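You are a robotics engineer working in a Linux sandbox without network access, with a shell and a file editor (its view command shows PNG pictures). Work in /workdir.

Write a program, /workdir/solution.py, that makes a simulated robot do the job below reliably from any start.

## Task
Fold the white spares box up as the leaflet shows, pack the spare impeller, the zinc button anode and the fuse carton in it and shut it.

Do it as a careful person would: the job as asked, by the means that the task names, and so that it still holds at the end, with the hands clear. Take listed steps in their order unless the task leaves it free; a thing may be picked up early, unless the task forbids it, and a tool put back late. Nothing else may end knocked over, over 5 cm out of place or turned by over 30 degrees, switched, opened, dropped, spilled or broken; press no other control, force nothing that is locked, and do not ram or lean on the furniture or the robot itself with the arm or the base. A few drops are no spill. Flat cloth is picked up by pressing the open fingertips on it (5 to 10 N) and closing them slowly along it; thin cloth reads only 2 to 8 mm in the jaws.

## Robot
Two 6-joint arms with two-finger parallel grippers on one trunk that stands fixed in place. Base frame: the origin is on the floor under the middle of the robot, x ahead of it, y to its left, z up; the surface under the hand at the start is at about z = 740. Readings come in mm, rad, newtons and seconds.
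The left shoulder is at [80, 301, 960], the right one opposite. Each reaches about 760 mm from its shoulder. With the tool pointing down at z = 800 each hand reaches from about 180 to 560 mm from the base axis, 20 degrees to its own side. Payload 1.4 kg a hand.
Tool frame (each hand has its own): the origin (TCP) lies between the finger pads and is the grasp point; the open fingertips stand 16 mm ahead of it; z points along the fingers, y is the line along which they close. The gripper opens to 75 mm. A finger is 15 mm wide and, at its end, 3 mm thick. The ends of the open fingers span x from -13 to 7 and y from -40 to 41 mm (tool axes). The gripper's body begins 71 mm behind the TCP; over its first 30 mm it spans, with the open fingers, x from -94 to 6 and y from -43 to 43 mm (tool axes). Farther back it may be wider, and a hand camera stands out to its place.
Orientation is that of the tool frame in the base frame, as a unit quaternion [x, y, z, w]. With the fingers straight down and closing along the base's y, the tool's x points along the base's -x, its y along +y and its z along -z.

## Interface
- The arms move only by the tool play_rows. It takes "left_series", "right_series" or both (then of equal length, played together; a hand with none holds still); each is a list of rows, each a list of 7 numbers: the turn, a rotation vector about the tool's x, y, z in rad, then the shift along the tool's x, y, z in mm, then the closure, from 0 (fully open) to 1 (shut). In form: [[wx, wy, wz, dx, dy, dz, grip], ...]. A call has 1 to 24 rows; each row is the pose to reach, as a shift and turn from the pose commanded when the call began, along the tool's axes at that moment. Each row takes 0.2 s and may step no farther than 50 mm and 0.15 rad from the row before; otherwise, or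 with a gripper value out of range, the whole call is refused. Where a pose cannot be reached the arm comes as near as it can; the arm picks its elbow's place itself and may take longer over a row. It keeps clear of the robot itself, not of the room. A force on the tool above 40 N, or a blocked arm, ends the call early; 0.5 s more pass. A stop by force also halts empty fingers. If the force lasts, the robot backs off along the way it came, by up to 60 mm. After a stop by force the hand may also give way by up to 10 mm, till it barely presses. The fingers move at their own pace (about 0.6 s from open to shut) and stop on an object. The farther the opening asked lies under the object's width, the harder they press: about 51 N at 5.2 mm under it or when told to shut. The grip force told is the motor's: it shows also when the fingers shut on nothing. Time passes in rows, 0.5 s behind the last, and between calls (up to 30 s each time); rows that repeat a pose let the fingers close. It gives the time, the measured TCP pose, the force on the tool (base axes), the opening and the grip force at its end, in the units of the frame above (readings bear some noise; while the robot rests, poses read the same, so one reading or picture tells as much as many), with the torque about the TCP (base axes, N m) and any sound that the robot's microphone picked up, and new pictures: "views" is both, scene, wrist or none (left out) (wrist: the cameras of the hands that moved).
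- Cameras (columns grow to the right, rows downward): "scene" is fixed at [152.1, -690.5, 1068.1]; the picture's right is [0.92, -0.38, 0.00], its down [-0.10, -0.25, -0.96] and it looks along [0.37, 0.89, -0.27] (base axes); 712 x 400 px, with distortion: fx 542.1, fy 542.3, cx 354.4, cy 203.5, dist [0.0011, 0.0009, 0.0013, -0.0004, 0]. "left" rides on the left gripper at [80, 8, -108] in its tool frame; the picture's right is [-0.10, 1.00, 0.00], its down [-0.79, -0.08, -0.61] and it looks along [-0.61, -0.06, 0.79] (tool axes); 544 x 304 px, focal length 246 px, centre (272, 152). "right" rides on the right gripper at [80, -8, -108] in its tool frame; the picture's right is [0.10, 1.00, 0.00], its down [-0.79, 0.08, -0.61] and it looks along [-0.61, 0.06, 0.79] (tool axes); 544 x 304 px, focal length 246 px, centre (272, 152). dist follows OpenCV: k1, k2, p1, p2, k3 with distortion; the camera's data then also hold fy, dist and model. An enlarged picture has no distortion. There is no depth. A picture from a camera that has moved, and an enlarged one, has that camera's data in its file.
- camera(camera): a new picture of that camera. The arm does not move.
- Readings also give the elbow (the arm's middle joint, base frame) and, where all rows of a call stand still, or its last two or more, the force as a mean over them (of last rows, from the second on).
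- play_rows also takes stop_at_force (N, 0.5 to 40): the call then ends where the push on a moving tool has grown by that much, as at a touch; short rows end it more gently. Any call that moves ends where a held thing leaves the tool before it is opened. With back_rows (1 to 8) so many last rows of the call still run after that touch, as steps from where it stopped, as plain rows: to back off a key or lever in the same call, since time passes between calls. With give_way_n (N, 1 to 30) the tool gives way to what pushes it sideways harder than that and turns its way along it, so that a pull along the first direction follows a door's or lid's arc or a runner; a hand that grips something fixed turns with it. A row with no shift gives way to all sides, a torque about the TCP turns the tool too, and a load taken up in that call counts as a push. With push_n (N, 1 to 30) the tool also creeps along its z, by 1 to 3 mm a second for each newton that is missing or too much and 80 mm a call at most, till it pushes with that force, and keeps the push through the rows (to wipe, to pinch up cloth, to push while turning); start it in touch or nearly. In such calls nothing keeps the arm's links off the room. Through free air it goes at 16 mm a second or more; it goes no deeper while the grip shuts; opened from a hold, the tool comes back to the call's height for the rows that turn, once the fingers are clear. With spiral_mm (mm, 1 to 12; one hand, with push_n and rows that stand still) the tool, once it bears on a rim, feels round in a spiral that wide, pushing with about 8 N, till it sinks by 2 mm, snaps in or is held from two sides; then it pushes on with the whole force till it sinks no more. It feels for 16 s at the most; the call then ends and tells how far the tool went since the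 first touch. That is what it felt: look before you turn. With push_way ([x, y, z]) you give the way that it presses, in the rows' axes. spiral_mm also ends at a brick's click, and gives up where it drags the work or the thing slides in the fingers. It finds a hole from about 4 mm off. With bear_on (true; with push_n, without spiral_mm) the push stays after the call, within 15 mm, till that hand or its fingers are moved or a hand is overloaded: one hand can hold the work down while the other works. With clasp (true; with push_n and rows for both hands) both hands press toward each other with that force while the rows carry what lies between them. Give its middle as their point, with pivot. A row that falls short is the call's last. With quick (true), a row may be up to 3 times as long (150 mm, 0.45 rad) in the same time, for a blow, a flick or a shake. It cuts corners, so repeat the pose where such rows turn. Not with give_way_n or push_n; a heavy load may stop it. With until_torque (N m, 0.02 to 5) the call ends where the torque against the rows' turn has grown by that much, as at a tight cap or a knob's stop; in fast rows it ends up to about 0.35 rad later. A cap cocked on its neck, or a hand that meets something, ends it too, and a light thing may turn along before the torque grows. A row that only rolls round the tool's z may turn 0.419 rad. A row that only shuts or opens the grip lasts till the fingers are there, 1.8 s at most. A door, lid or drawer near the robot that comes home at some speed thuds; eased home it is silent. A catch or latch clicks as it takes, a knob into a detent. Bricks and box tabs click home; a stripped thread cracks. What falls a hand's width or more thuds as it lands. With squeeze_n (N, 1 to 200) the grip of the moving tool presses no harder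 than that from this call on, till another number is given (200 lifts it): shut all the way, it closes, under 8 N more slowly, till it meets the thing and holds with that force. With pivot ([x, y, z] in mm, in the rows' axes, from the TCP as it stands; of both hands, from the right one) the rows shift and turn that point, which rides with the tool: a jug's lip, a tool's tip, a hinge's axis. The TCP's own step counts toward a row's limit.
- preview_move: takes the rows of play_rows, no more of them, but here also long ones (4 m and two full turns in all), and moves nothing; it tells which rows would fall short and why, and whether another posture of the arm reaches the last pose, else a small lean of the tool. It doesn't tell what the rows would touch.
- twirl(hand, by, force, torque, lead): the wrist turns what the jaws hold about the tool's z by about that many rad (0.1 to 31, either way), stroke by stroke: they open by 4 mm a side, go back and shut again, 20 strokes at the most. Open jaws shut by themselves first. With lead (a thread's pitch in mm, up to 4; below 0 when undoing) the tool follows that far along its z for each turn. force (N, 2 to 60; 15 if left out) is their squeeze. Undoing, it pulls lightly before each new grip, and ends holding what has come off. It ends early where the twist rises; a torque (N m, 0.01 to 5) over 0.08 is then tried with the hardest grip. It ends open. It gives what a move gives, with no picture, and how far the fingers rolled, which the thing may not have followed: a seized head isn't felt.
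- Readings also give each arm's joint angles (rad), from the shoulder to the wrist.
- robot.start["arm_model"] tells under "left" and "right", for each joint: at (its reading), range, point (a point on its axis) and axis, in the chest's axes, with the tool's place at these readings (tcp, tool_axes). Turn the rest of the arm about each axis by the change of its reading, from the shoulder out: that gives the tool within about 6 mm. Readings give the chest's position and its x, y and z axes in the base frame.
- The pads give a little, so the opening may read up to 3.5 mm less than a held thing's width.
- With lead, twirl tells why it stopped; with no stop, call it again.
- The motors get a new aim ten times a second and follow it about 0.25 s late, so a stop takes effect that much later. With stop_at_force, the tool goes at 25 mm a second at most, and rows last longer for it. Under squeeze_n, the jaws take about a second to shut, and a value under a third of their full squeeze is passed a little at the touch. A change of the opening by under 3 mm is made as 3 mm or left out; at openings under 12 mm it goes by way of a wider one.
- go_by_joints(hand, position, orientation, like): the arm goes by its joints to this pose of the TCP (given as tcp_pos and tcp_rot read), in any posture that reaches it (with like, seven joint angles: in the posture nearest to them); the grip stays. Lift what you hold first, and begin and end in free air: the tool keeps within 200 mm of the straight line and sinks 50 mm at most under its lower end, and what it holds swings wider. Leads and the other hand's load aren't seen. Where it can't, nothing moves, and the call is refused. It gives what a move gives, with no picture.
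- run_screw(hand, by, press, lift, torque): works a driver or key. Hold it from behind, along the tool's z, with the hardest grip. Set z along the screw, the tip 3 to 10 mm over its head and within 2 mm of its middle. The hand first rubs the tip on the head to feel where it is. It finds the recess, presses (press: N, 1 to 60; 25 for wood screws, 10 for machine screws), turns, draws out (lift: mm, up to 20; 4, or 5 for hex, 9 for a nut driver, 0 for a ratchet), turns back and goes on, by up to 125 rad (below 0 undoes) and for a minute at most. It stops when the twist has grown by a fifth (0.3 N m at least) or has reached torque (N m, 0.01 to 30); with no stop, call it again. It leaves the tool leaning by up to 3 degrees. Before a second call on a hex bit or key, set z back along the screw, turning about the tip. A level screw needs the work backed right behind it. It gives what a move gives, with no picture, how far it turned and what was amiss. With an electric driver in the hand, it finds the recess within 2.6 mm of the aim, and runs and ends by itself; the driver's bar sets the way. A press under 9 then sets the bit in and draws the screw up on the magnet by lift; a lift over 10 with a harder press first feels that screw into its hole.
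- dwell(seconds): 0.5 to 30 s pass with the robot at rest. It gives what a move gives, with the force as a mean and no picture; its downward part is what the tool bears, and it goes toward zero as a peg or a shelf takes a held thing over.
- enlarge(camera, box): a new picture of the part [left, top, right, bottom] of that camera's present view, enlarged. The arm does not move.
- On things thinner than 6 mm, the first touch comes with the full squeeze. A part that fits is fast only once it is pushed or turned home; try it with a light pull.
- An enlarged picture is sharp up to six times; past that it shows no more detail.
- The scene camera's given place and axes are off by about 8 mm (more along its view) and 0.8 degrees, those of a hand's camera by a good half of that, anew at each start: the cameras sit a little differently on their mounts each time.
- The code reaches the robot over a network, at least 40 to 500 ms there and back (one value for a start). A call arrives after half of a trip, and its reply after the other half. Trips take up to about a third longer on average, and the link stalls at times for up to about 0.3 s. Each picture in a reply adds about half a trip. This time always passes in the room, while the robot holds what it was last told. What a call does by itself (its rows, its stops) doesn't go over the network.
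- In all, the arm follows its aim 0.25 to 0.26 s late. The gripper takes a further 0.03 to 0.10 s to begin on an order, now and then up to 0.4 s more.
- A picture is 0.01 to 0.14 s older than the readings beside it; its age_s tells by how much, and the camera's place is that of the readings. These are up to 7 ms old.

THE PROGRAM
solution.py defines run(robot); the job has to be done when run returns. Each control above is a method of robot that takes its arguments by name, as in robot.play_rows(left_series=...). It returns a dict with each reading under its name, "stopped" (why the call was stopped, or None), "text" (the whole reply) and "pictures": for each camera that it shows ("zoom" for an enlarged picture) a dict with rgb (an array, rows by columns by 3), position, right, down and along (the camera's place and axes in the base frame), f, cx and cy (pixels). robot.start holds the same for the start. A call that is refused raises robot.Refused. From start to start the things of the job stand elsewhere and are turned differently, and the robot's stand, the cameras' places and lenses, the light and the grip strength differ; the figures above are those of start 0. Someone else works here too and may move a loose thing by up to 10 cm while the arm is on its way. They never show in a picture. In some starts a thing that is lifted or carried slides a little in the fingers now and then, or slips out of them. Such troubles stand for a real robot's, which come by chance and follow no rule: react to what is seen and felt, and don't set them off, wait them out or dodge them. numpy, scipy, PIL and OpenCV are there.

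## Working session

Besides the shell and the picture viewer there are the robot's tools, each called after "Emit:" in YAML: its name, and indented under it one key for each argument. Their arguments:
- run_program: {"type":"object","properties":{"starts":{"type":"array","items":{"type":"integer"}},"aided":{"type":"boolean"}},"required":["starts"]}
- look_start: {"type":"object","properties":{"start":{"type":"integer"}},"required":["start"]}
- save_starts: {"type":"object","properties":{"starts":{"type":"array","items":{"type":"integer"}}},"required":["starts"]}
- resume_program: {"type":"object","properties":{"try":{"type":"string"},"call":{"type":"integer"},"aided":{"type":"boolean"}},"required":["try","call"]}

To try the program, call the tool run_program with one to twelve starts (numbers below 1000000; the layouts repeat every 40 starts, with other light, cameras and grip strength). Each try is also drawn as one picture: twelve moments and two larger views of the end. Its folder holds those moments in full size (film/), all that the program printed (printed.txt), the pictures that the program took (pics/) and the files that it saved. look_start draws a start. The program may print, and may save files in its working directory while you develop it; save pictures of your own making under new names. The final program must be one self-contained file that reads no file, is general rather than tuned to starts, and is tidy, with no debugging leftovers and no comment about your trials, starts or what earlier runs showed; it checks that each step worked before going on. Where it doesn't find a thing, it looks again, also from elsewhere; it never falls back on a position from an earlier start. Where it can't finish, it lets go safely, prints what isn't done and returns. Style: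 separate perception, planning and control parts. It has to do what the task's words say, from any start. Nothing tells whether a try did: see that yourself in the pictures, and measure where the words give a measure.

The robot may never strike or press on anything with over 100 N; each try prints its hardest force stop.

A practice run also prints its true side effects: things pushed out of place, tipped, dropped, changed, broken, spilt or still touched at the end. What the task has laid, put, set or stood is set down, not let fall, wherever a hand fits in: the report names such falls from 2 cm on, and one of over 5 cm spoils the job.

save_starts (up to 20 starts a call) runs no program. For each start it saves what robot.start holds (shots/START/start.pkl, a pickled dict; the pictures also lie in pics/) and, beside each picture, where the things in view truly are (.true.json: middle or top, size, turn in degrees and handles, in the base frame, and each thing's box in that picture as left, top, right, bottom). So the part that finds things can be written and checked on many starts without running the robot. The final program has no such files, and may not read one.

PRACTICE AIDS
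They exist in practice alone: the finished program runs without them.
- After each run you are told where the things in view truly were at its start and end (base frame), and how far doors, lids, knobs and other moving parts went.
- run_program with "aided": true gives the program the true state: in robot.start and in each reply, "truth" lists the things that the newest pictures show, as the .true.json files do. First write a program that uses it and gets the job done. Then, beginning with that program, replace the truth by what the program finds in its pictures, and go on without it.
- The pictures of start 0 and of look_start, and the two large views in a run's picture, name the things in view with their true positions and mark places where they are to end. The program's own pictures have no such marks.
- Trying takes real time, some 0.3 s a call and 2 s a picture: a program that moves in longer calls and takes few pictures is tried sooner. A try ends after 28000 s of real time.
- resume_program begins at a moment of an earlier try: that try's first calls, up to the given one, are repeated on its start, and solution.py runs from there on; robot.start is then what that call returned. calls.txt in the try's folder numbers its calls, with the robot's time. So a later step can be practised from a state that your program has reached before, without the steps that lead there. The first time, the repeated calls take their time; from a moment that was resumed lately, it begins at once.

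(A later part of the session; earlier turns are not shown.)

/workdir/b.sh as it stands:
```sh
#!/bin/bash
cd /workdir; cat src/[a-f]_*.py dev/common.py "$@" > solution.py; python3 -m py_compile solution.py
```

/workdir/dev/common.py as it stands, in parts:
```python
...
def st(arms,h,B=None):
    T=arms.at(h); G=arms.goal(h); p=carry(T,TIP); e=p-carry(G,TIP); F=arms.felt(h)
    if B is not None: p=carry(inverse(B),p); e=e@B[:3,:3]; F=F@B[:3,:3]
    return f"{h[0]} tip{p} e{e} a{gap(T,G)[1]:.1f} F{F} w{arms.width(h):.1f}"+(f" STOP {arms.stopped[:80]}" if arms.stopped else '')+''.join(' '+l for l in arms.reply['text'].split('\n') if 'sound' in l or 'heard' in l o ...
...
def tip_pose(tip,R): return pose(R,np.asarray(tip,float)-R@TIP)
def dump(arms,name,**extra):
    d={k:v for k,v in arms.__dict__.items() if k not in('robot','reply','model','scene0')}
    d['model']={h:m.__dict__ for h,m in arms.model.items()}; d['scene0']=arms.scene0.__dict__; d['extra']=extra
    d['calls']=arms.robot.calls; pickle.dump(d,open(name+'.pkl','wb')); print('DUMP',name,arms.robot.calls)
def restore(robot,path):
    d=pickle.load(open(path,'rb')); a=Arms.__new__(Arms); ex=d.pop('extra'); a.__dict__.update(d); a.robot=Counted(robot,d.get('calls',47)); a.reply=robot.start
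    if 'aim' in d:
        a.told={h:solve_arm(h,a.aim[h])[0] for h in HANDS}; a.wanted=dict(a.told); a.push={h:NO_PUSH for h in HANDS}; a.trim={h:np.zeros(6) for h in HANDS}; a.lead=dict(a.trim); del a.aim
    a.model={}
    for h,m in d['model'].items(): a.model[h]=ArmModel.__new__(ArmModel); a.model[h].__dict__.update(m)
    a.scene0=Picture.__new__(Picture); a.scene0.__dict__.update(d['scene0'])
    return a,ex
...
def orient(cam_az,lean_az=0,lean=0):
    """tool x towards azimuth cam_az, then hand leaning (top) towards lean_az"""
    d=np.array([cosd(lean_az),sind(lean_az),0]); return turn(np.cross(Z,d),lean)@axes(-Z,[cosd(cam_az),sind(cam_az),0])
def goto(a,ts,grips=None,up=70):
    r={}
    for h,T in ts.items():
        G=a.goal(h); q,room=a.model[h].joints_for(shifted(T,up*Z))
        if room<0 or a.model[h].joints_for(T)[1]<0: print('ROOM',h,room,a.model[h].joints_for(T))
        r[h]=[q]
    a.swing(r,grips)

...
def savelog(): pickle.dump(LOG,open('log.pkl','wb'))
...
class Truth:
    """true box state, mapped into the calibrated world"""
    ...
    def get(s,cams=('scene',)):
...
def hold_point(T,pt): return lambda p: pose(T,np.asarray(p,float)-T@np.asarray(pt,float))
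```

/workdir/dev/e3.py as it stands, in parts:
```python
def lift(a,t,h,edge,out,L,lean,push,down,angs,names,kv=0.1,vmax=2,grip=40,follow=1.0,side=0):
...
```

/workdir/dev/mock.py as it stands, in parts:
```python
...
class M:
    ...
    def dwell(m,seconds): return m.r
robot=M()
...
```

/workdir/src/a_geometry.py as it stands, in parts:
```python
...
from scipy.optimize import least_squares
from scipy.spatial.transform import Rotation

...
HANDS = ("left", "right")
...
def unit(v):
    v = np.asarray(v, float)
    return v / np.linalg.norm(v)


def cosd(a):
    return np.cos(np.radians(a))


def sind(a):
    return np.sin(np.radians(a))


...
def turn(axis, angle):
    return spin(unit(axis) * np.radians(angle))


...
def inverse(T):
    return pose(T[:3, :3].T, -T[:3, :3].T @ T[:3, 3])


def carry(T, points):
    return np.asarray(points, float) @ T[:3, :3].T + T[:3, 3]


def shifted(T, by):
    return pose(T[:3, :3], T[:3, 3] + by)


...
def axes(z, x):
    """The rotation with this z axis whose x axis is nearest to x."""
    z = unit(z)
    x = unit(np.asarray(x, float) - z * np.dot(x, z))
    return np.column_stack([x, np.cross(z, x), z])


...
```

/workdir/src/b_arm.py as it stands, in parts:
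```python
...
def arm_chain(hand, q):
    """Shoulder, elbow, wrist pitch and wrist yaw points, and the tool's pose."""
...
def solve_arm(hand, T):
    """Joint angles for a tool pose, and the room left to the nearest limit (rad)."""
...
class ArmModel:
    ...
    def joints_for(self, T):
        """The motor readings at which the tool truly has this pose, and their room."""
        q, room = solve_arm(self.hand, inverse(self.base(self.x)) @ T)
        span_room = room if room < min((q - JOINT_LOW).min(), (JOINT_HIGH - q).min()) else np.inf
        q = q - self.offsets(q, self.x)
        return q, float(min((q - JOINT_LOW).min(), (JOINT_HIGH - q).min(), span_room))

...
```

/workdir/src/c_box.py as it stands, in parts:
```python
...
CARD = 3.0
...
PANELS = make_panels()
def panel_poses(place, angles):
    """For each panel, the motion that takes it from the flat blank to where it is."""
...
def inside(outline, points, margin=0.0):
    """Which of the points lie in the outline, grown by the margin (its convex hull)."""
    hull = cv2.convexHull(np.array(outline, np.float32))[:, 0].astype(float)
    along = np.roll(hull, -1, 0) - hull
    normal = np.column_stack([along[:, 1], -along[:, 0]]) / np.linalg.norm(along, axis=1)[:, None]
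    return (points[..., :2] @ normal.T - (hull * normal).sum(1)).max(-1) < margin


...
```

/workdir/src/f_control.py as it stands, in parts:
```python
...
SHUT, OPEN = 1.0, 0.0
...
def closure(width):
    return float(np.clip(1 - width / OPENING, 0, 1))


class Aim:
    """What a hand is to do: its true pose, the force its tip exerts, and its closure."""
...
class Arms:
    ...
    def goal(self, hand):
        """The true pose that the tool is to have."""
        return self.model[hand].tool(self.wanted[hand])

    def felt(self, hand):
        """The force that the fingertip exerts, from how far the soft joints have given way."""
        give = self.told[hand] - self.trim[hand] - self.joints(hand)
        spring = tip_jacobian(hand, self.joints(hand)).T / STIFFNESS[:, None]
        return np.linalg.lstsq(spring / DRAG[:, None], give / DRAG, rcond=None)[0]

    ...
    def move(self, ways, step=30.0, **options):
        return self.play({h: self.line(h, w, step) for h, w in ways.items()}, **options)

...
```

View /tmp/m.png

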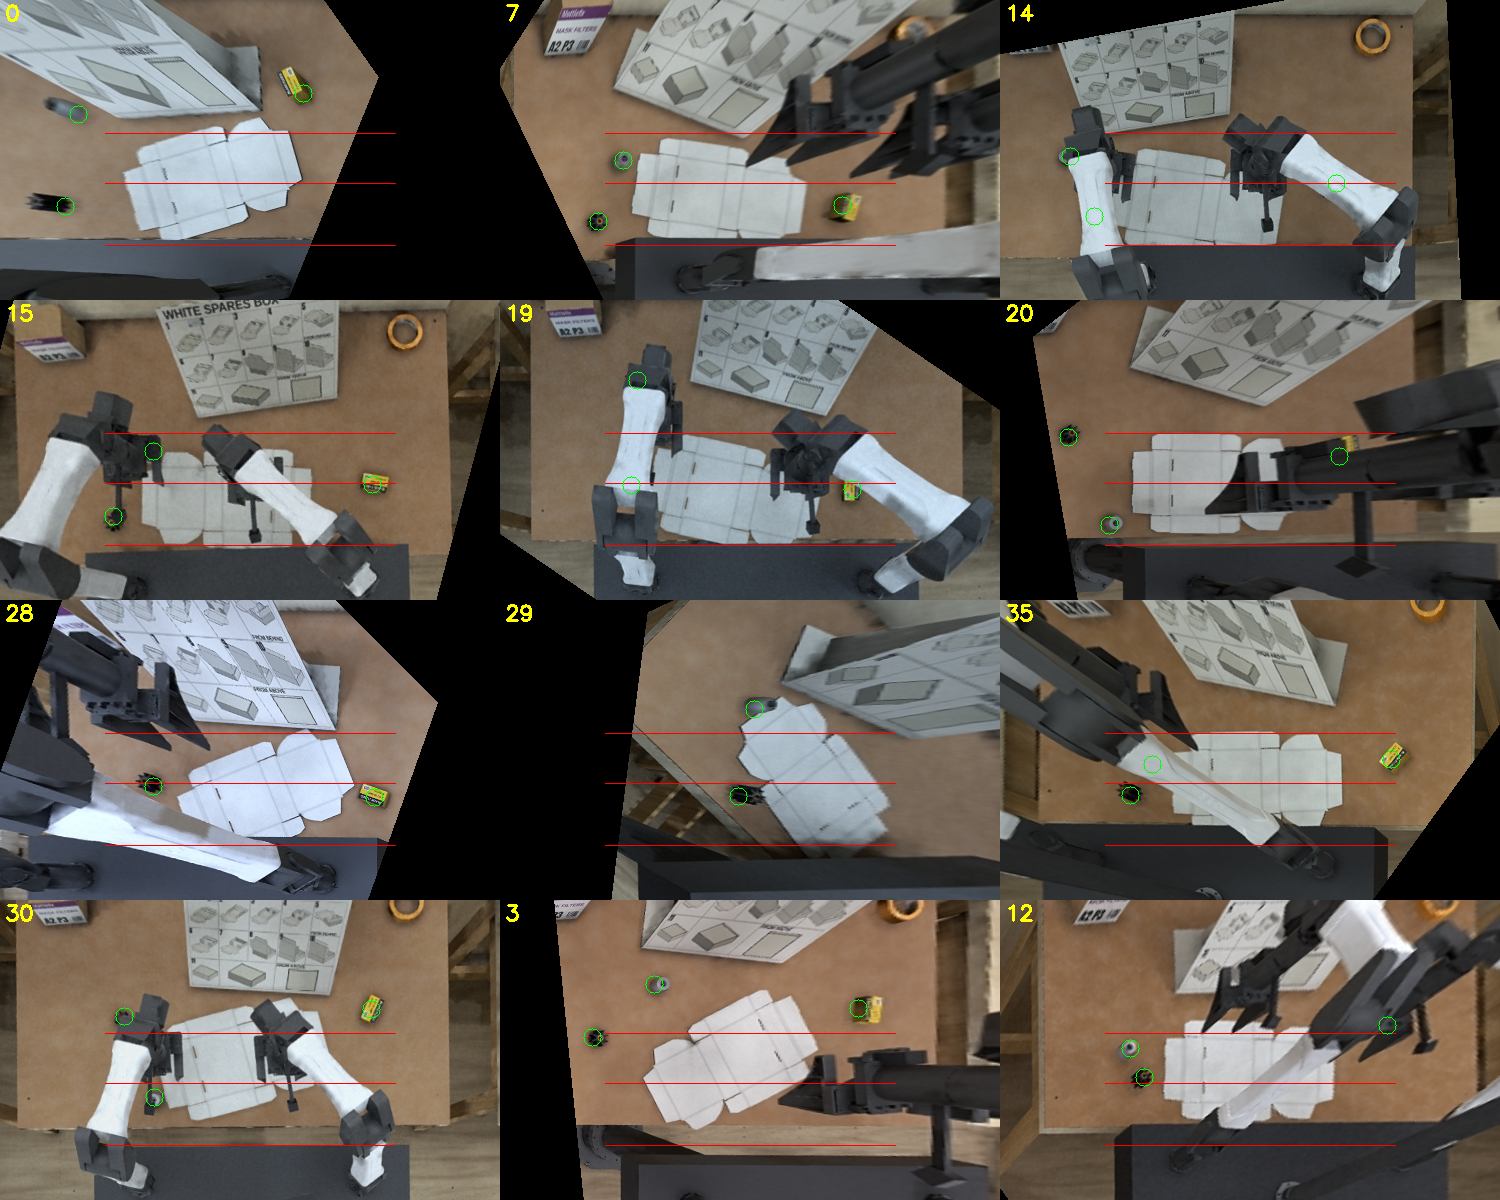

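```bash
cd /workdir && cat > src/e_plan.py <<'E'
# =============================================================================
# Planning
# =============================================================================

BEAM = (np.array([-100.0, -440.0, 795.0]), np.array([165.0, 440.0, 860.0]))


def box_surface(low, high, step):
    ticks = [np.linspace(a, b, max(2, int(np.ceil((b - a) / step)) + 1)) for a, b in zip(low, high)]
    points = np.stack(np.meshgrid(*ticks, indexing="ij"), -1).reshape(-1, 3)
    return points[((points == low) | (points == high)).any(1)]


def make_finger():
    points = []
    for z in (16, 12, 8, 3, -3, -10, -17, -24, -32, -40, -48, -58):
        far = np.interp(-z, [-16, 0, 21, 32, 41, 47], [-6, -19, -40, -56, -75, -95])
        thick = np.interp(-z, [-16, 10, 50], [3, 6, 22.5])
        points += [(x, y, z) for x in np.linspace(far, 6.5, int((6.5 - far) / 9) + 2) for y in (0, thick)]
    return np.array(points)


FINGER = make_finger()
PALM = np.vstack([box_surface((-95, -44, -100), (7, 44, -60), 14), box_surface((-76, -32, -190), (-12, 32, -100), 22),
                  box_surface((66, -21, -129), (94, 21, -101), 14), box_surface((-12, -8, -135), (66, 8, -115), 16)])


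def hand_points(width):
    """Points on the fingers and on the rest of the hand, in the tool's axes."""
    finger = FINGER + (0, width / 2, 0)
    return np.vstack([finger, finger * (1, -1, 1)]), PALM


def box_distance(points, low, high):
    d = np.maximum(low - points, points - high)
    return np.linalg.norm(np.maximum(d, 0), axis=-1) + np.minimum(d.max(-1), 0)


def hull_planes(outline):
    hull = cv2.convexHull(np.array(outline, np.float32))[:, 0].astype(float)
    along = np.roll(hull, -1, 0) - hull
    normal = np.column_stack([along[:, 1], -along[:, 0]]) / np.linalg.norm(along, axis=1)[:, None]
    return normal, (hull * normal).sum(1)


PANEL_PLANES = {name: hull_planes(panel[3]) for name, panel in PANELS.items()}


def panel_distance(name, place, points):
    p = (points - place[:3, 3]) @ place[:3, :3]
    normal, offset = PANEL_PLANES[name]
    beside, over = (p[:, :2] @ normal.T - offset).max(1), np.abs(p[:, 2] - CARD / 2) - CARD / 2
    return np.hypot(np.maximum(beside, 0), np.maximum(over, 0)) + np.minimum(np.maximum(beside, over), 0)


def arm_balls(hand, T):
    """Centres and radii of balls that fill the arm behind the hand."""
    _, elbow, wrist, knuckle = arm_chain(hand, solve_arm(hand, T)[0])[0]
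    centres = np.vstack([np.linspace(elbow, wrist, 7), np.linspace(wrist, knuckle, 3)])
    return centres, np.r_[[42.0] * 7, 48, 55, 55]


def hands_apart(poses, widths):
    """The least distance between the two arms."""
    clouds = []
    for hand in HANDS:
        points = carry(poses[hand], np.vstack(hand_points(widths[hand]))[::3])
        centres, radii = arm_balls(hand, poses[hand])
        clouds.append((np.vstack([points, centres]), np.r_[np.zeros(len(points)), radii]))
    (a, ra), (b, rb) = clouds
    return float((cdist(a, b) - ra[:, None] - rb).min())

E
sed -i 's/^from scipy.spatial.transform import Rotation/from scipy.spatial.distance import cdist\nfrom scipy.spatial.transform import Rotation/' src/a_geometry.py
cat >> dev/common.py <<'E'
def check(a,h,T,width,B,ang,skip=(),other=None,leaf=495):
    """clearances of a pose"""
    f,p=[carry(T,k) for k in hand_points(width)]; P=panel_poses(B,ang); c,r=arm_balls(h,T); al=np.vstack([f,p])
    o={'room':100*a.model[h].joints_for(T)[1],'beam':min(box_distance(al,*BEAM).min(),(box_distance(c,*BEAM)-r).min()),'table':p[:,2].min()-740,'ftab':f[:,2].min()-740+10,
       'leaf':min((leaf+.3*(al[:,2]-740)-al[:,0]).min()+10,(leaf+.3*(c[:,2]-740)-c[:,0]-r).min())}
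    for n in PANELS:
        o[n]=min(panel_distance(n,P[n],p).min(),99 if n in skip else panel_distance(n,P[n],f).min()+3)
    if other is not None:
        g='left' if h=='right' else 'right'; o['hands']=hands_apart({h:T,g:other},{h:width,g:0})-15
    return o
def worst(os,lim=8):
    w={}
    for i,o in enumerate(os):
        for k,v in o.items():
            if v<lim and v<w.get(k,(1e9,))[0]: w[k]=(round(float(v)),i)
    return w
def pinch_pose(P,pt,prefer,cam,depth=6):
    n=P[:3,2]; z=unit(prefer-n*(prefer@n)); x=np.cross(n,z); x*=np.sign(x@cam)
    return hold_point(axes(z,x),[0,0,depth])(carry(P,[*pt,1.5]))
def leaning(az,lean): return -np.array([sind(lean)*cosd(az),sind(lean)*sind(az),cosd(lean)])
E
cat > dev/e4.py <<'E'
def side_up(a,t,h,s,inlean,camdir,top=110,H=None):
    sg='+' if s>0 else '-'; ear='front ear'+sg; side='side'+sg; B=t.get().B
    n=-B[:3,1]; out=s*B[:3,0]; cam=camdir*out; ax=np.cross(Z,n); L=59.8; W=40
    def tool(lean,il=inlean): return turn(ax,lean)@turn(np.cross(Z,-out),il)@axes(-Z,cam)
    R=tool(8); pt=np.array([6*np.sign(-R[2,0]) if inlean else 0,W/2*np.sign(R[:,1]@n),16]); x=s*124
    def P(r,k,lean): return hold_point(tool(lean),pt)(carry(B,[x,-73.2,0])+r*(cosd(k)*n+sind(k)*Z))
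    def rep(m): t.get((h,)); print(' ',m,st(a,h,B),t)
    C=[check(a,h,P(L+9,0,8),W,B,t.ang,(ear,),H)]
    goto(a,{h:P(L+10,0,8)},{h:closure(W)},up=60)
    a.move({h:[shifted(P(L+9,0,8),10*Z),shifted(P(L+9,0,8),3*Z),Aim(P(L+9,0,8),-2*Z),Aim(P(L,0,8),-2*Z-n),Aim(P(L-2,0,8),-2*Z-4*n)]},step=5)
    a.move({h:[Aim(P(L-3,k,8-k/2),-4*(cosd(k)*n+sind(k)*Z)+min(.05*k,1)*(cosd(k)*Z-sind(k)*n)) for k in range(4,33,4)]},step=4); rep('lifted')
    a.move({h:[P(L,32,-8),P(L+14,28,0),P(L+14,10,25)]},step=8); rep('off')
    C.append(check(a,h,P(L+14,0,30),W,B,t.ang,(ear,),H))
    a.move({h:[shifted(P(L+12,0,30),1.5*Z),shifted(P(L-5,0,30),1.5*Z)]+[P(r,k,30) for r,k in((52,5),(50,15),(47,28),(43,45),(40,60))]},step=5); rep('hooked')
    pp=(s*126,-121); ang=dict(t.ang); 
    def G(th,e=60):
        ang.update({side:th,ear:e}); return pinch_pose(panel_poses(B,ang)[ear],pp,unit(-Z+np.tan(np.radians(inlean+(15-inlean)*th/110))*out-.3*n),cam)
    a.move({h:[Aim(G(0),grip=closure(12)),Aim(G(0),grip=SHUT),G(0),G(0)]},step=8,squeeze_n=20); rep('pinched')
    def F(th): r=carry(G(th),[0,0,6])-carry(B,[s*96.5,0,1.5]); r-=n*(r@n); return min(1,th/20)*260*np.cross(-s*B[:3,1],r)/(r@r)
    for ths in((10,20,30),(40,50,60),(70,80,90),(100,top)):
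        for th in ths: C.append(check(a,h,G(th),3,B,ang,(ear,),H))
        a.move({h:[Aim(G(th),F(th)) for th in ths]},step=8); rep(ths[-1])
    a.move({h:[G(top-20),Aim(G(top-20),grip=closure(25)),shifted(G(top-20),-40*G(top-20)[:3,2])]},step=8); t.get((h,'scene')); print(t)
    print('CLEAR',worst(C))
def run(robot):
    a,ex=restore(robot,'/workdir/runs/007_start35/cal.pkl'); B=ex['B']; t=Truth(a,B)
    H=tip_pose(carry(B,[0,40,3]),orient(-90,-90,35))
    goto(a,{'right':H},{h:SHUT for h in HANDS})
    a.move({'right':[shifted(H,8*Z)]})
    a.move({'right':[H,Aim(H,-18*Z+3*X)]},step=5)
    side_up(a,t,'left',-1,0,1,H=H)
    dump(a,'s1',B=t.B,W=t.W,ang=t.ang)
    side_up(a,t,'left',1,20,1,H=H)
    dump(a,'s2',B=t.B,W=t.W,ang=t.ang)
    savelog()
E
./b.sh dev/e4.py && python3 dev/mock.py 35 2>&1| grep -E "MOCK|ROOM|Error|CLEAR|line"
```

```text
ROOM left -0.8484421201273049 (array([-0.3,  0.7,  1.9,  0.5, -0.1,  2.9]), -0.8473699832687425)
MOCK step too long left 76.58154361223963 124.9953918936689
CLEAR {'room': (-115, 4), 'leaf': (-32, 1), 'front': (3, 12)}
CLEAR {'beam': (8, 1), 'front': (3, 12)}
```

```bash
cd /workdir && sed -i "s/side_up(a,t,'left',-1,0,1,H=H)/side_up(a,t,'left',-1,20,-1,H=H)/; s/np.tan(np.radians(inlean+(15-inlean)\*th\/110))\*out/np.tan(np.radians(inlean+(10-inlean)*th\/110))*out/" dev/e4.py && ./b.sh dev/e4.py && python3 dev/mock.py 35 2>&1| grep -E "MOCK|ROOM|Error|CLEAR|line"
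```

```text
CLEAR {'leaf': (-20, 1), 'front': (3, 12)}
CLEAR {'beam': (8, 1), 'front': (3, 12)}
```

Emit:
resume_program:
  try: "007_start35"
  call: 47
  aided: true

```text
start 35: the program ran to its end; ended at 185 s after 49 calls; force stops 0; side effects: spares box is still touched; picture: runs/017_start35/film.png
truly, at the start (base frame, mm): white spares box middle [354.0, 55.0, 741.0], turned -178.0 degrees; spare impeller middle [314.0, 360.0, 751.0], turned 137.0 degrees; white spares box inside top [354.0, 53.0, 743.0], turned -178.0 degrees; zinc button anode middle [408.0, 293.0, 750.0], turned 128.0 degrees; fuse carton middle [422.0, -425.0, 750.0], turned 141.0 degrees; white spares box right back ear middle [234.0, -52.0, 741.0], turned to 0.0 degrees (shut 90.0, open 0.0); white spares box right lid wing middle [248.0, -153.0, 741.0], turned to 0.0 degrees (shut 90.0, open 0.0); white spares box back wall middle [357.0, -48.0, 741.0], turned to -0.0 degrees (shut 90.0, open 0.0); white spares box lid middle [361.0, -146.0, 741.0], turned to 0.0 degrees (shut 90.0, open 0.0); white spares box right side middle [231.0, 51.0, 741.0], turned to -0.0 degrees (shut 90.0, open 0.0); white spares box inner wall middle [348.0, 217.0, 741.0], turned to -0.0 degrees (shut 90.0, open 0.0); white spares box wall top middle [349.0, 188.0, 741.0], turned to -0.0 degrees (shut 90.0, open 0.0); white spares box front wall middle [350.0, 158.0, 741.0], turned to -0.0 degrees (shut 90.0, open 0.0); white spares box right front ear middle [227.0, 153.0, 741.0], turned to -0.0 degrees (shut 90.0, open 0.0); white spares box lid flap middle [364.0, -240.0, 741.0], turned to 0.0 degrees (shut 90.0, open 0.0); white spares box left back ear middle [480.0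, -43.0, 741.0], turned to 0.0 degrees (shut 90.0, open 0.0)
truly, at the end (base frame, mm): white spares box middle [361.0, 56.0, 741.0], turned -179.0 degrees; spare impeller middle [314.0, 360.0, 751.0], turned 137.0 degrees; white spares box inside top [361.0, 54.0, 743.0], turned -179.0 degrees; zinc button anode middle [408.0, 293.0, 750.0], turned 128.0 degrees; fuse carton middle [422.0, -425.0, 750.0], turned 141.0 degrees; white spares box back wall middle [362.0, -47.0, 741.0], turned to 0.1 degrees (shut 90.0, open 0.0); white spares box right front ear middle [257.0, 153.0, 772.0], turned to 32.8 degrees (shut 90.0, open 0.0); white spares box front wall middle [359.0, 159.0, 741.0], turned to -0.0 degrees (shut 90.0, open 0.0); white spares box wall top middle [359.0, 189.0, 742.0], turned to 1.1 degrees (shut 90.0, open 0.0); white spares box inner wall middle [359.0, 218.0, 742.0], turned to -0.0 degrees (shut 90.0, open 0.0); white spares box right side middle [246.0, 55.0, 761.0], turned to 48.3 degrees (shut 90.0, open 0.0); white spares box right back ear middle [248.0, -48.0, 761.0], turned to 0.1 degrees (shut 90.0, open 0.0); white spares box left side middle [474.0, 57.0, 762.0], turned to 49.6 degrees (shut 90.0, open 0.0); white spares box left back ear middle [475.0, -46.0, 762.0], turned to 0.1 degrees (shut 90.0, open 0.0); white spares box lid middle [363.0, -145.0, 742.0], turned to -0.1 degrees (shut 90.0, open 0.0); white spares box left front ear middle [461.0, 155.0, 772.0], turned to 33.3 degrees (shut 90.0, open 0.0)
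truly, parts that move: white spares box right back ear turns from 90 (shut) to 0 (open) degrees: 0 at the start, 0 to 0.1 on the way, 0.1 at the end; white spares box right lid wing turns from 90 (shut) to 0 (open) degrees: 0 at the start, 0 to 0 on the way, 0 at the end; white spares box back wall turns from 90 (shut) to 0 (open) degrees: -0 at the start, -0 to 0.5 on the way, 0.1 at the end; white spares box lid turns from 90 (shut) to 0 (open) degrees: 0 at the start, -0.1 to 0 on the way, -0.1 at the end; white spares box right side turns from 90 (shut) to 0 (open) degrees: -0 at the start, -0 to 93 on the way, 48.3 at the end; white spares box inner wall turns from 90 (shut) to 0 (open) degrees: -0 at the start, -0 to -0 on the way, -0 at the end; white spares box wall top turns from 90 (shut) to 0 (open) degrees: -0 at the start, -0 to 1.1 on the way, 1.1 at the end; white spares box front wall turns from 90 (shut) to 0 (open) degrees: -0 at the start, -1.5 to -0 on the way, -0 at the end
  lifted l tip[-125.8 -102.3   28.1] e[ 3.7 -0.9 -1.2] a0.8 F[-0.2  4.  -1.4] w40.5 [354 41 -178.8 t0] frontE-=30
  off l tip[-128.1 -128.9   22.6] e[ 1.3 -0.2 -0.4] a0.2 F[0.1 0.1 0.4] w40.0 [354 41 -178.8 t0] frontE-=10
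  hooked l tip[-129.2  -80.8   45. ] e[ 0.3 -3.9 -1.3] a1.2 F[-0.1  0.8  0.5] w40.2 [354 41 -178.8 t0] frontE-=57
  pinched l tip[-128.4  -94.    33.5] e[ 0.8 -1.6 -1.2] a0.3 F[-0.2  0.5 -1.1] w2.4 [354 41 -178.8 t0] frontE-=59
  30 l tip[-102.7  -91.8   42.9] e[ 0.8  0.4 -0.7] a2.2 F[ 4.5  0.  -0.5] w2.7 [354 41 -178.7 t0] frontE-=61 side-=23
  60 l tip[-72.3 -94.7  40.8] e[ 4.9 -1.2  2.3] a2.8 F[ 3.4  0.6 -6.1] w2.7 [354 41 -178.7 t0] frontE-=62 side-=54
  90 l tip[-49.3 -98.5  20.9] e[ 8.4 -2.9 -0.5] a2.3 F[ 1.4 -0.1 -5.8] w2.7 [354 41 -178.7 t0] frontE-=61 side-=86
  110 l tip[ -47.2 -100.6   15.1] e[ 3.5 -3.4  9.5] a2.1 F[ -2.2   0.  -12. ] w5.1 [354 41 -178.7 t0] frontE-=61 side-=92
[354 41 -178.7 t0] frontE-=33 side-=50
CLEAR {'leaf': (-20, 1), 'front': (3, 12)}
DUMP s1 74
  lifted l tip[ 128.4 -102.5   29.2] e[-1.4 -1.1 -0.2] a0.5 F[ 0.5  4.  -1.5] w40.2 [354 41 -178.7 t0] frontE+=34 frontE-=33 side-=50
  off l tip[ 131.6 -129.5   22.3] e[ 1.8 -0.8 -0.8] a0.2 F[-0.1  0.2  0.2] w39.7 [354 41 -178.6 t0] frontE+=12 frontE-=33 side-=50
  hooked l tip[129.1 -79.   46.7] e[-0.6 -2.   0.3] a0.8 F[ 0.   1.7 -0.5] w40.0 [354 41 -178.7 t0] frontE+=58 frontE-=33 side-=50
  pinched l tip[131.7 -92.2  34. ] e[ 2.2  0.2 -0.7] a0.5 F[-0.2 -0.9  0.1] w2.4 [354 41 -178.7 t0] frontE+=59 frontE-=33 side-=50
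  30 l tip[103.8 -95.2  40.8] e[ 0.  -2.9 -2.9] a3.6 F[-6.1 -0.7  3.5] w3.0 [360 42 179.9 t0] frontE+=60 frontE-=33 side+=19 side-=50
  60 l tip[ 74.5 -95.6  38.3] e[-3.1 -2.1 -0.3] a3.0 F[-3.7  1.4 -3.6] w3.2 [361 42 179.9 t0] frontE+=61 frontE-=33 side+=49 side-=50
  90 l tip[ 52.  -96.7  20.5] e[-6.  -1.2 -1. ] a1.8 F[-1.6  0.8 -5.8] w3.0 [361 42 179.9 t0] frontE+=60 frontE-=33 side+=83 side-=50
  110 l tip[ 48.9 -97.1  13. ] e[-2.1  0.   7.3] a1.6 F[ 0.5  0.6 -9.8] w4.6 [361 41 179.9 t0] front=-2 frontE+=60 frontE-=33 side+=93 side-=50 top=1
[361 42 179.9 t0] frontE+=33 frontE-=33 side+=48 side-=50 top=1
CLEAR {'beam': (8, 1), 'front': (3, 12)}
DUMP s2 96
```

```bash
cd /workdir
cat > dev/e5.py <<'E'
def run(robot):
    a,ex=restore(robot,'/workdir/runs/017_start35/s1.pkl'); t=Truth(a,ex['B'],ex['W'],ex['ang']); B=t.B; h='left'; s=-1; H=a.goal('right')
    ear,side='front ear-','side-'; n=-B[:3,1]; out=s*B[:3,0]; ang=dict(t.ang); C=[]
    def rep(m,c=(h,)): t.get(c); print(' ',m,st(a,h,B),t)
    def G(e,th=t.ang[side]):
        ang.update({side:th,ear:e}); T=pinch_pose(panel_poses(B,ang)[ear],(s*130,-119),unit(-Z-.8*n),-out); C.append(check(a,h,T,3,B,ang,(ear,),H)); return T
    back=lambda T,d: shifted(T,-d*T[:3,2])
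    a.move({h:[shifted(a.goal(h),30*Z),back(G(33),40),G(33),Aim(G(33),grip=SHUT),G(33),G(33)]},step=10,squeeze_n=30); rep('pinch')
    a.move({h:[G(20),G(0),G(-10)]},step=6); rep('-10')
    a.move({h:[G(5),Aim(G(5),grip=closure(30)),G(5),G(5)]},step=6); rep('rel')
    a.move({h:[Aim(G(5),grip=SHUT),G(5),G(5),G(-10),G(-25)]},step=6); rep('-25')
    a.move({h:[G(0),Aim(G(0),grip=closure(30)),G(0),G(0),back(G(0),50)]},step=6); rep('rel')
    print(worst(C)); C=[]
    a.move({h:[Aim(shifted(a.goal(h),40*Z),grip=SHUT)]})
    def Pp(th,r=42,off=0):
        R=turn(np.cross(Z,n),25)@turn(np.cross(Z,-out),np.interp(th,[50,90,180],[-5,0,0]))@axes(-Z,n)
        rr=cosd(th)*out+sind(th)*Z; m=-sind(th)*out+cosd(th)*Z
        T=hold_point(R,[6,0,16])(carry(B,[s*96.5,-50,1.5])+r*rr-(4+off)*m); ang[side]=th; ang[ear]=0; C.append(check(a,h,T,0,B,ang,(side,),H))
        return Aim(T,(0 if off else 1)*m*200/r)
    cur=t.ang[side]
    for top,dw in((110,0),(110,20),(130,0),(150,0),(170,0)):
        p0=Pp(cur,45,12); a.move({h:[shifted(p0.T,35*Z+5*out),p0]},step=15)
        a.move({h:[Pp(k) for k in np.linspace(cur+10,top,int((top-cur)/10))]},step=8); rep(top)
        if dw: a.robot.dwell(seconds=dw)
        a.move({h:[Pp(k,45,6) for k in np.linspace(top-10,top-60,6)]+[shifted(Pp(top-60,45,6).T,40*Z)]},step=10); rep('rel',(h,'scene')); cur=t.ang[side]
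    print(worst(C))
E
./b.sh dev/e5.py && python3 dev/mock.py 35 2>&1| grep -E "MOCK|ROOM|Error|CLEAR|line|^{"
```

```text
MOCK step too long left 57.29208837439029 16.054028734784726
MOCK step too long left 25.830761416107496 8.652771757636112
MOCK step too long left 61.12068523505907 16.220549497320473
{'leaf': (-111, 16), 'room': (-70, 16), 'table': (-1, 16)}
MOCK step too long left 59.80763132922029 12.643856702702054
{'leaf': (-8, 62), 'hands': (-10, 75)}
```

```bash
cd /workdir && cat >> dev/common.py <<'E'
def dense_finger():
    P=[]
    for z in np.arange(16,-58,-1.5):
        far=np.interp(-z,[-16,0,21,32,41,47],[-6,-19,-40,-56,-75,-95]); th=np.interp(-z,[-16,10,50],[3,6,22.5])
        P+=[(x,y,z) for x in np.linspace(far,6.5,int((6.5-far)/8)+2) for y in(-th,th)]
    return np.array(P)
DF=dense_finger()
def touch_pose(name,P,pt,face,R,off=0):
    """shut fingers touching the face (+1 inner, -1 outer) with the tip over pt"""
    m=face*P[:3,2]; T=tip_pose(carry(P,[*pt,1.5]),R); p=carry(inverse(P)@T,DF); k=inside(PANELS[name][3],p,0.5)
    d=1.5-(face*(p[k,2]-1.5)).min(); return shifted(T,(d+off)*m),m
E
cat > dev/e5.py <<'E'
def run(robot):
    a,ex=restore(robot,'/workdir/runs/017_start35/s1.pkl'); t=Truth(a,ex['B'],ex['W'],ex['ang']); B=t.B; h='left'; s=-1; H=a.goal('right')
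    ear,side='front ear-','side-'; n=-B[:3,1]; out=s*B[:3,0]; C=[]
    def rep(m,c=(h,)): t.get(c); print(' ',m,st(a,h,B),t)
    def Pk(name,pt,face,R,k,F,off=0):
        ang=dict(t.ang); ang[name]=k; T,m=touch_pose(name,panel_poses(B,ang)[name],pt,face,R,off); C.append(check(a,h,T,0,B,ang,(name,),H)); return Aim(T,-F*m,SHUT)
    R=turn(np.cross(Z,n),20)@axes(-Z,-out)
    E=lambda k,F=1.3,off=0: Pk(ear,(s*122,-122),1,R,k,F,off)
    a.move({h:[Aim(shifted(a.goal(h),30*Z),grip=SHUT),shifted(E(33,0,8).T,30*Z),E(33,0,8)]},step=15)
    for top in(-10,-25):
        a.move({h:[E(k) for k in np.linspace(t.ang[ear]-5,top,5)]},step=6); rep(top)
        a.move({h:[E(top+15,0),E(top+35,0,5)]},step=6); rep('rel')
    print(worst(C)); C=[]
    a.move({h:[Aim(shifted(a.goal(h),50*Z),grip=SHUT)]})
    R=turn(np.cross(Z,n),25)@axes(-Z,n)
    def Pp(th,off=0): return Pk(side,(s*(96.5+42),-50),-1,R,th,0 if off else 4.5,off)
    cur=t.ang[side]
    for top,dw in((110,0),(110,20),(130,0),(150,0),(170,0)):
        p0=Pp(cur,6); a.move({h:[shifted(p0.T,35*Z+5*out),p0]},step=15)
        a.move({h:[Pp(k) for k in np.linspace(cur+10,top,int((top-cur)/10))]},step=8); rep(top)
        if dw: a.robot.dwell(seconds=dw)
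        a.move({h:[Pp(k,4) for k in np.linspace(top-10,top-60,6)]+[shifted(Pp(top-60,6).T,40*Z)]},step=10); rep('rel',(h,'scene')); cur=t.ang[side]
    print(worst(C))
E
./b.sh dev/e5.py && python3 dev/mock.py 35 2>&1| grep -E "MOCK|ROOM|Error|CLEAR|line|^{"
```

```text
{'leaf': (-46, 13)}
{'leaf': (-8, 0), 'hands': (-9, 74)}
```

Emit:
resume_program:
  try: "017_start35"
  call: 74
  aided: true

```text
start 35: the program ran to its end; ended at 242 s after 43 calls; force stops 0; side effects: spares box is still touched; picture: runs/018_start35/film.png
truly, at the start (base frame, mm): white spares box middle [354.0, 55.0, 741.0], turned -178.0 degrees; spare impeller middle [314.0, 360.0, 751.0], turned 137.0 degrees; white spares box inside top [354.0, 53.0, 743.0], turned -178.0 degrees; zinc button anode middle [408.0, 293.0, 750.0], turned 128.0 degrees; fuse carton middle [422.0, -425.0, 750.0], turned 141.0 degrees; white spares box right back ear middle [234.0, -52.0, 741.0], turned to 0.0 degrees (shut 90.0, open 0.0); white spares box right lid wing middle [248.0, -153.0, 741.0], turned to 0.0 degrees (shut 90.0, open 0.0); white spares box back wall middle [357.0, -48.0, 741.0], turned to -0.0 degrees (shut 90.0, open 0.0); white spares box lid middle [361.0, -146.0, 741.0], turned to 0.0 degrees (shut 90.0, open 0.0); white spares box right side middle [231.0, 51.0, 741.0], turned to -0.0 degrees (shut 90.0, open 0.0); white spares box inner wall middle [348.0, 217.0, 741.0], turned to -0.0 degrees (shut 90.0, open 0.0); white spares box wall top middle [349.0, 188.0, 741.0], turned to -0.0 degrees (shut 90.0, open 0.0); white spares box front wall middle [350.0, 158.0, 741.0], turned to -0.0 degrees (shut 90.0, open 0.0); white spares box right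 front ear middle [227.0, 153.0, 741.0], turned to -0.0 degrees (shut 90.0, open 0.0); white spares box lid flap middle [364.0, -240.0, 741.0], turned to 0.0 degrees (shut 90.0, open 0.0); white spares box left back ear middle [480.0, -43.0, 741.0], turned to 0.0 degrees (shut 90.0, open 0.0)
truly, at the end (base frame, mm): white spares box middle [354.0, 55.0, 741.0], turned -178.0 degrees; spare impeller middle [314.0, 360.0, 751.0], turned 137.0 degrees; white spares box inside top [354.0, 54.0, 743.0], turned -178.0 degrees; zinc button anode middle [408.0, 293.0, 750.0], turned 128.0 degrees; fuse carton middle [422.0, -425.0, 750.0], turned 141.0 degrees; white spares box back wall middle [358.0, -48.0, 741.0], turned to 0.1 degrees (shut 90.0, open 0.0); white spares box left front ear middle [452.0, 162.0, 768.0], turned to 8.6 degrees (shut 90.0, open 0.0); white spares box left side middle [460.0, 60.0, 766.0], turned to 68.0 degrees (shut 90.0, open 0.0); white spares box left back ear middle [464.0, -43.0, 766.0], turned to 0.1 degrees (shut 90.0, open 0.0); white spares box right side middle [231.0, 50.0, 742.0], turned to 0.1 degrees (shut 90.0, open 0.0); white spares box right back ear middle [235.0, -52.0, 742.0], turned to 0.8 degrees (shut 90.0, open 0.0); white spares box front wall middle [350.0, 159.0, 741.0], turned to -0.0 degrees (shut 90.0, open 0.0); white spares box lid middle [362.0, -146.0, 742.0], turned to -0.1 degrees (shut 90.0, open 0.0); white spares box wall top middle [349.0, 188.0, 742.0], turned to 0.8 degrees (shut 90.0, open 0.0); white spares box inner wall middle [347.0, 218.0, 742.0], turned to 0.4 degrees (shut 90.0, open 0.0); white spares box right lid wing middle [250.0, -154.0, 742.0], turned to -0.0 degrees (shut 90.0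, open 0.0)
truly, parts that move: white spares box right back ear turns from 90 (shut) to 0 (open) degrees: 0 at the start, 0 to 0.8 on the way, 0.8 at the end; white spares box right lid wing turns from 90 (shut) to 0 (open) degrees: 0 at the start, 0 to 0 on the way, -0 at the end; white spares box back wall turns from 90 (shut) to 0 (open) degrees: -0 at the start, -0 to 0.8 on the way, 0.1 at the end; white spares box lid turns from 90 (shut) to 0 (open) degrees: 0 at the start, -0.1 to 0 on the way, -0.1 at the end; white spares box right side turns from 90 (shut) to 0 (open) degrees: -0 at the start, -0 to 0.1 on the way, 0.1 at the end; white spares box inner wall turns from 90 (shut) to 0 (open) degrees: -0 at the start, -0 to 0.4 on the way, 0.4 at the end; white spares box wall top turns from 90 (shut) to 0 (open) degrees: -0 at the start, -0 to 1.8 on the way, 0.8 at the end; white spares box front wall turns from 90 (shut) to 0 (open) degrees: -0 at the start, -2.7 to -0 on the way, -0 at the end
  -10 l tip[-116.4 -121.6   19.6] e[-1.7  0.8  0.3] a0.7 F[-0.5 -0.2  0.2] w0.0 [354 41 -178.8 t0] frontE-=-3 side-=38
  rel l tip[ -94.8 -112.    42.4] e[2.6 0.5 0.6] a0.4 F[ 0.2 -0.2  0. ] w0.0 [354 41 -178.7 t0] frontE-=8 side-=38
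  -25 l tip[-124.2 -118.5    7.8] e[1.9 1.3 2.8] a0.3 F[-0.9  1.  -1.8] w0.0 [354 41 -178.8 t0] side-=9
  rel l tip[-116.8 -116.8   23.2] e[2.  3.  0.7] a0.5 F[ 0.2 -0.4  0.6] w0.0 [354 41 -178.9 t0] frontE-=8 side-=24
{'leaf': (-49, 13)}
  110 l tip[-88.  -52.6  38.1] e[-1.1 -2.6 -4.6] a0.5 F[ 4.8 -0.2  0.4] w0.0 [355 41 -178.8 t0] frontE-=8 side-=104
  rel l tip[-142.2  -49.3   59.5] e[-0.5  0.8  1.4] a0.3 F[ 0.2 -0.4  1.4] w0.0 [355 41 -178.8 t0] frontE-=8 side-=53
  110 l tip[-87.1 -50.9  39.1] e[-0.2 -0.8 -3.6] a0.3 F[ 4.6 -0.5 -0.1] w0.0 [354 41 -178.7 t0] frontE-=8 side-=105
  rel l tip[-141.3  -49.7   60. ] e[0.5 0.4 1.9] a0.4 F[ 0.2 -0.4  1.5] w0.0 [354 41 -178.5 t0] frontE-=8 side-=64
  130 l tip[-81.5 -50.   37.8] e[-7.9  0.1  0.7] a1.7 F[ 4.3  0.  -2.4] w0.0 [354 41 -178.5 t1] front=-2 frontE-=8 side-=113 top=1
  rel l tip[-127.3  -50.4   76. ] e[-0.8 -0.4  0.9] a0.1 F[ 0.3 -0.2  1.6] w0.0 [354 41 -178.5 t0] frontE-=8 side-=65
  150 l tip[-80.5 -49.1  33.4] e[-17.9   1.    6.3] a3.9 F[ 3.8  0.7 -4.6] w0.0 [354 41 -178.5 t1] front=-3 frontE-=8 side-=117 top=2
  rel l tip[-109.7  -50.2   84.3] e[-1.2 -0.1  0.8] a0.3 F[ 0.4 -0.3  1.9] w0.0 [354 41 -178.5 t0] frontE-=8 side-=67
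  170 l tip[-86.7 -46.5  23.2] e[-30.9   3.6   9.8] a6.6 F[ 3.3  0.9 -7.1] w0.0 [354 41 -178.5 t0] front=-2 frontE-=7 side-=112 top=1
  rel l tip[-94.4 -50.3  85.9] e[-1.9 -0.2  1.1] a0.7 F[ 0.6 -0.1  2.2] w0.0 [354 41 -178.4 t0] frontE-=9 side-=68
{'table': (3, 0), 'ftab': (-56, 0), 'leaf': (-61, 0), 'side-': (-1, 0), 'front ear-': (1, 0), 'hands': (-9, 69)}
```

```bash
cd /workdir
cat > dev/e5.py <<'E'
def run(robot):
    a,ex=restore(robot,'/workdir/runs/017_start35/s1.pkl'); t=Truth(a,ex['B'],ex['W'],ex['ang']); B=t.B; h='left'; s=-1; H=a.goal('right')
    ear,side='front ear-','side-'; n=-B[:3,1]; out=s*B[:3,0]; C=[]
    def rep(m,c=(h,)): t.get(c); print(' ',m,'%.0fs'%a.reply['clock'],a.felt(h),t)
    def Pk(name,pt,face,R,k,F,off=0):
        ang=dict(t.ang); ang[name]=k; T,m=touch_pose(name,panel_poses(B,ang)[name],pt,face,R,off); C.append(check(a,h,T,0,B,ang,(name,),H)); return Aim(T,-F*m,SHUT)
    R=turn(np.cross(Z,n),20)@axes(-Z,-out)
    E=lambda k,F=1.3,off=0: Pk(ear,(s*112,-124),1,R,k,F,off)
    a.move({h:[Aim(shifted(a.goal(h),30*Z),grip=SHUT),shifted(E(33,0,8).T,30*Z),E(33,0,8)]},step=15)
    a.move({h:[E(k) for k in np.linspace(t.ang[ear]-5,-6,5)]},step=6); rep('flat'); a.robot.dwell(seconds=30)
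    a.move({h:[E(10,0),E(30,0,5)]},step=6); rep('rel')
    a.move({h:[Aim(shifted(a.goal(h),50*Z),grip=SHUT)]})
    R=turn(np.cross(Z,n),25)@axes(-Z,n)
    def Pp(th,off=0): return Pk(side,(s*(96.5+42),-50),-1,R,th,0 if off else 5.5,off)
    cur=t.ang[side]
    for top,dw in((110,10),(110,30),(110,60),(110,120),(130,60)):
        p0=Pp(cur,6); a.move({h:[shifted(p0.T,35*Z+5*out),p0]},step=15)
        a.move({h:[Pp(k) for k in np.linspace(cur+10,top,int((top-cur)/10))]},step=8); rep(top)
        for i in range(0,dw,30): a.robot.dwell(seconds=min(30,dw-i))
        a.move({h:[Pp(top)]}); rep('held')
        a.move({h:[Pp(k,4) for k in np.linspace(top-10,top-60,6)]+[shifted(Pp(top-60,6).T,40*Z)]},step=10); rep('rel',(h,'scene')); cur=t.ang[side]
    a.robot.dwell(seconds=30); a.robot.dwell(seconds=30); rep('60 later',(h,'scene'))
E
./b.sh dev/e5.py && python3 dev/mock.py 35 2>&1| grep -E "MOCK|ROOM|Error|CLEAR|line|^{"
```

```text
(no output)
```

Emit:
resume_program:
  try: "017_start35"
  call: 74
  aided: true

```text
start 35: the program ran to its end; ended at 594 s after 62 calls; force stops 0; side effects: spares box is still touched; picture: runs/019_start35/film.png
truly, at the start (base frame, mm): white spares box middle [354.0, 55.0, 741.0], turned -178.0 degrees; spare impeller middle [314.0, 360.0, 751.0], turned 137.0 degrees; white spares box inside top [354.0, 53.0, 743.0], turned -178.0 degrees; zinc button anode middle [408.0, 293.0, 750.0], turned 128.0 degrees; fuse carton middle [422.0, -425.0, 750.0], turned 141.0 degrees; white spares box right back ear middle [234.0, -52.0, 741.0], turned to 0.0 degrees (shut 90.0, open 0.0); white spares box right lid wing middle [248.0, -153.0, 741.0], turned to 0.0 degrees (shut 90.0, open 0.0); white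 spares box back wall middle [357.0, -48.0, 741.0], turned to -0.0 degrees (shut 90.0, open 0.0); white spares box lid middle [361.0, -146.0, 741.0], turned to 0.0 degrees (shut 90.0, open 0.0); white spares box right side middle [231.0, 51.0, 741.0], turned to -0.0 degrees (shut 90.0, open 0.0); white spares box inner wall middle [348.0, 217.0, 741.0], turned to -0.0 degrees (shut 90.0, open 0.0); white spares box wall top middle [349.0, 188.0, 741.0], turned to -0.0 degrees (shut 90.0, open 0.0); white spares box front wall middle [350.0, 158.0, 741.0], turned to -0.0 degrees (shut 90.0, open 0.0); white spares box right front ear middle [227.0, 153.0, 741.0], turned to -0.0 degrees (shut 90.0, open 0.0); white spares box lid flap middle [364.0, -240.0, 741.0], turned to 0.0 degrees (shut 90.0, open 0.0); white spares box left back ear middle [480.0, -43.0, 741.0], turned to 0.0 degrees (shut 90.0, open 0.0)
truly, at the end (base frame, mm): white spares box middle [355.0, 56.0, 741.0], turned -177.0 degrees; spare impeller middle [314.0, 360.0, 751.0], turned 137.0 degrees; white spares box inside top [355.0, 54.0, 743.0], turned -177.0 degrees; zinc button anode middle [408.0, 293.0, 750.0], turned 128.0 degrees; fuse carton middle [422.0, -425.0, 750.0], turned 141.0 degrees; white spares box back wall middle [360.0, -47.0, 741.0], turned to 0.1 degrees (shut 90.0, open 0.0); white spares box left front ear middle [448.0, 164.0, 768.0], turned to 1.4 degrees (shut 90.0, open 0.0); white spares box left side middle [455.0, 61.0, 768.0], turned to 82.3 degrees (shut 90.0, open 0.0); white spares box left back ear middle [461.0, -41.0, 768.0], turned to -0.7 degrees (shut 90.0, open 0.0); white spares box right side middle [232.0, 49.0, 742.0], turned to 0.2 degrees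 (shut 90.0, open 0.0); white spares box right back ear middle [238.0, -53.0, 742.0], turned to 0.6 degrees (shut 90.0, open 0.0); white spares box lid middle [366.0, -145.0, 742.0], turned to -0.1 degrees (shut 90.0, open 0.0); white spares box front wall middle [349.0, 159.0, 741.0], turned to -0.0 degrees (shut 90.0, open 0.0); white spares box wall top middle [347.0, 189.0, 742.0], turned to 0.7 degrees (shut 90.0, open 0.0); white spares box right lid wing middle [254.0, -154.0, 742.0], turned to -0.0 degrees (shut 90.0, open 0.0); white spares box inner wall middle [346.0, 218.0, 742.0], turned to 0.3 degrees (shut 90.0, open 0.0)
truly, parts that move: white spares box right back ear turns from 90 (shut) to 0 (open) degrees: 0 at the start, 0 to 0.7 on the way, 0.6 at the end; white spares box right lid wing turns from 90 (shut) to 0 (open) degrees: 0 at the start, 0 to 0 on the way, -0 at the end; white spares box back wall turns from 90 (shut) to 0 (open) degrees: -0 at the start, -0 to 0.5 on the way, 0.1 at the end; white spares box lid turns from 90 (shut) to 0 (open) degrees: 0 at the start, -0.1 to 0 on the way, -0.1 at the end; white spares box right side turns from 90 (shut) to 0 (open) degrees: -0 at the start, -0 to 0.2 on the way, 0.2 at the end; white spares box inner wall turns from 90 (shut) to 0 (open) degrees: -0 at the start, -0 to 0.4 on the way, 0.3 at the end; white spares box wall top turns from 90 (shut) to 0 (open) degrees: -0 at the start, -0 to 1.1 on the way, 0.7 at the end; white spares box front wall turns from 90 (shut) to 0 (open) degrees: -0 at the start, -1.5 to -0 on the way, -0 at the end
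  flat 156s [ 0.5 -0.1 -0.4] [354 41 -178.7 t0] frontE-=-4 side-=43
  rel 189s [ 0.2 -0.1 -0.7] [355 41 -178.8 t0] frontE-=6 side-=42
  110 199s [-4.6  0.3 -1.3] [355 41 -178.8 t0] front=-2 frontE-=6 side-=114
  held 211s [-3.1 -0.2 -0.9] [354 41 -178.7 t0] side-=132
  rel 215s [-0.1  0.3  1.2] [354 41 -178.6 t0] frontE-=6 side-=76
  110 220s [-2.5 -0.  -2. ] [355 41 -178.6 t0] side-=134 top=1
  held 252s [-2.5  0.1 -1.8] [354 41 -178.5 t0] backE-=-1 side-=135
  rel 256s [-0.   0.1  1.3] [354 41 -178.5 t0] backE-=-1 frontE-=6 side-=80
  110 260s [-2.8  0.1 -1.9] [354 41 -178.5 t0] backE-=-1 side-=135 top=1
  held 323s [-2.5 -0.1 -2.2] [355 41 -178.3 t0] backE-=-1 side-=135
  rel 327s [-0.4  0.4  2.2] [355 41 -178.3 t0] backE-=-1 frontE-=6 side-=80
  110 331s [-2.5 -0.2 -1.9] [355 41 -178.3 t0] backE-=-1 side-=135 top=1
  held 456s [-2.4 -0.2 -1.6] [354 42 -177.9 t0] backE-=-1 frontE-=-1 side-=135
  rel 460s [-0.5  0.4  2.2] [354 42 -177.9 t0] backE-=-1 frontE-=6 side-=80
  130 465s [-2.3 -0.6 -5.2] [355 42 -177.9 t0] backE-=-5 frontE-=-5 side-=137
  held 528s [-2.4 -0.6 -4.8] [354 42 -177.7 t0] backE-=-7 frontE-=-9 side-=138
  rel 531s [-0.2  0.3  1.6] [354 42 -177.7 t0] frontE-=1 side-=82
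  60 later 531s [-0.2  0.3  1.6] [355 42 -177.6 t0] frontE-=1 side-=82
```

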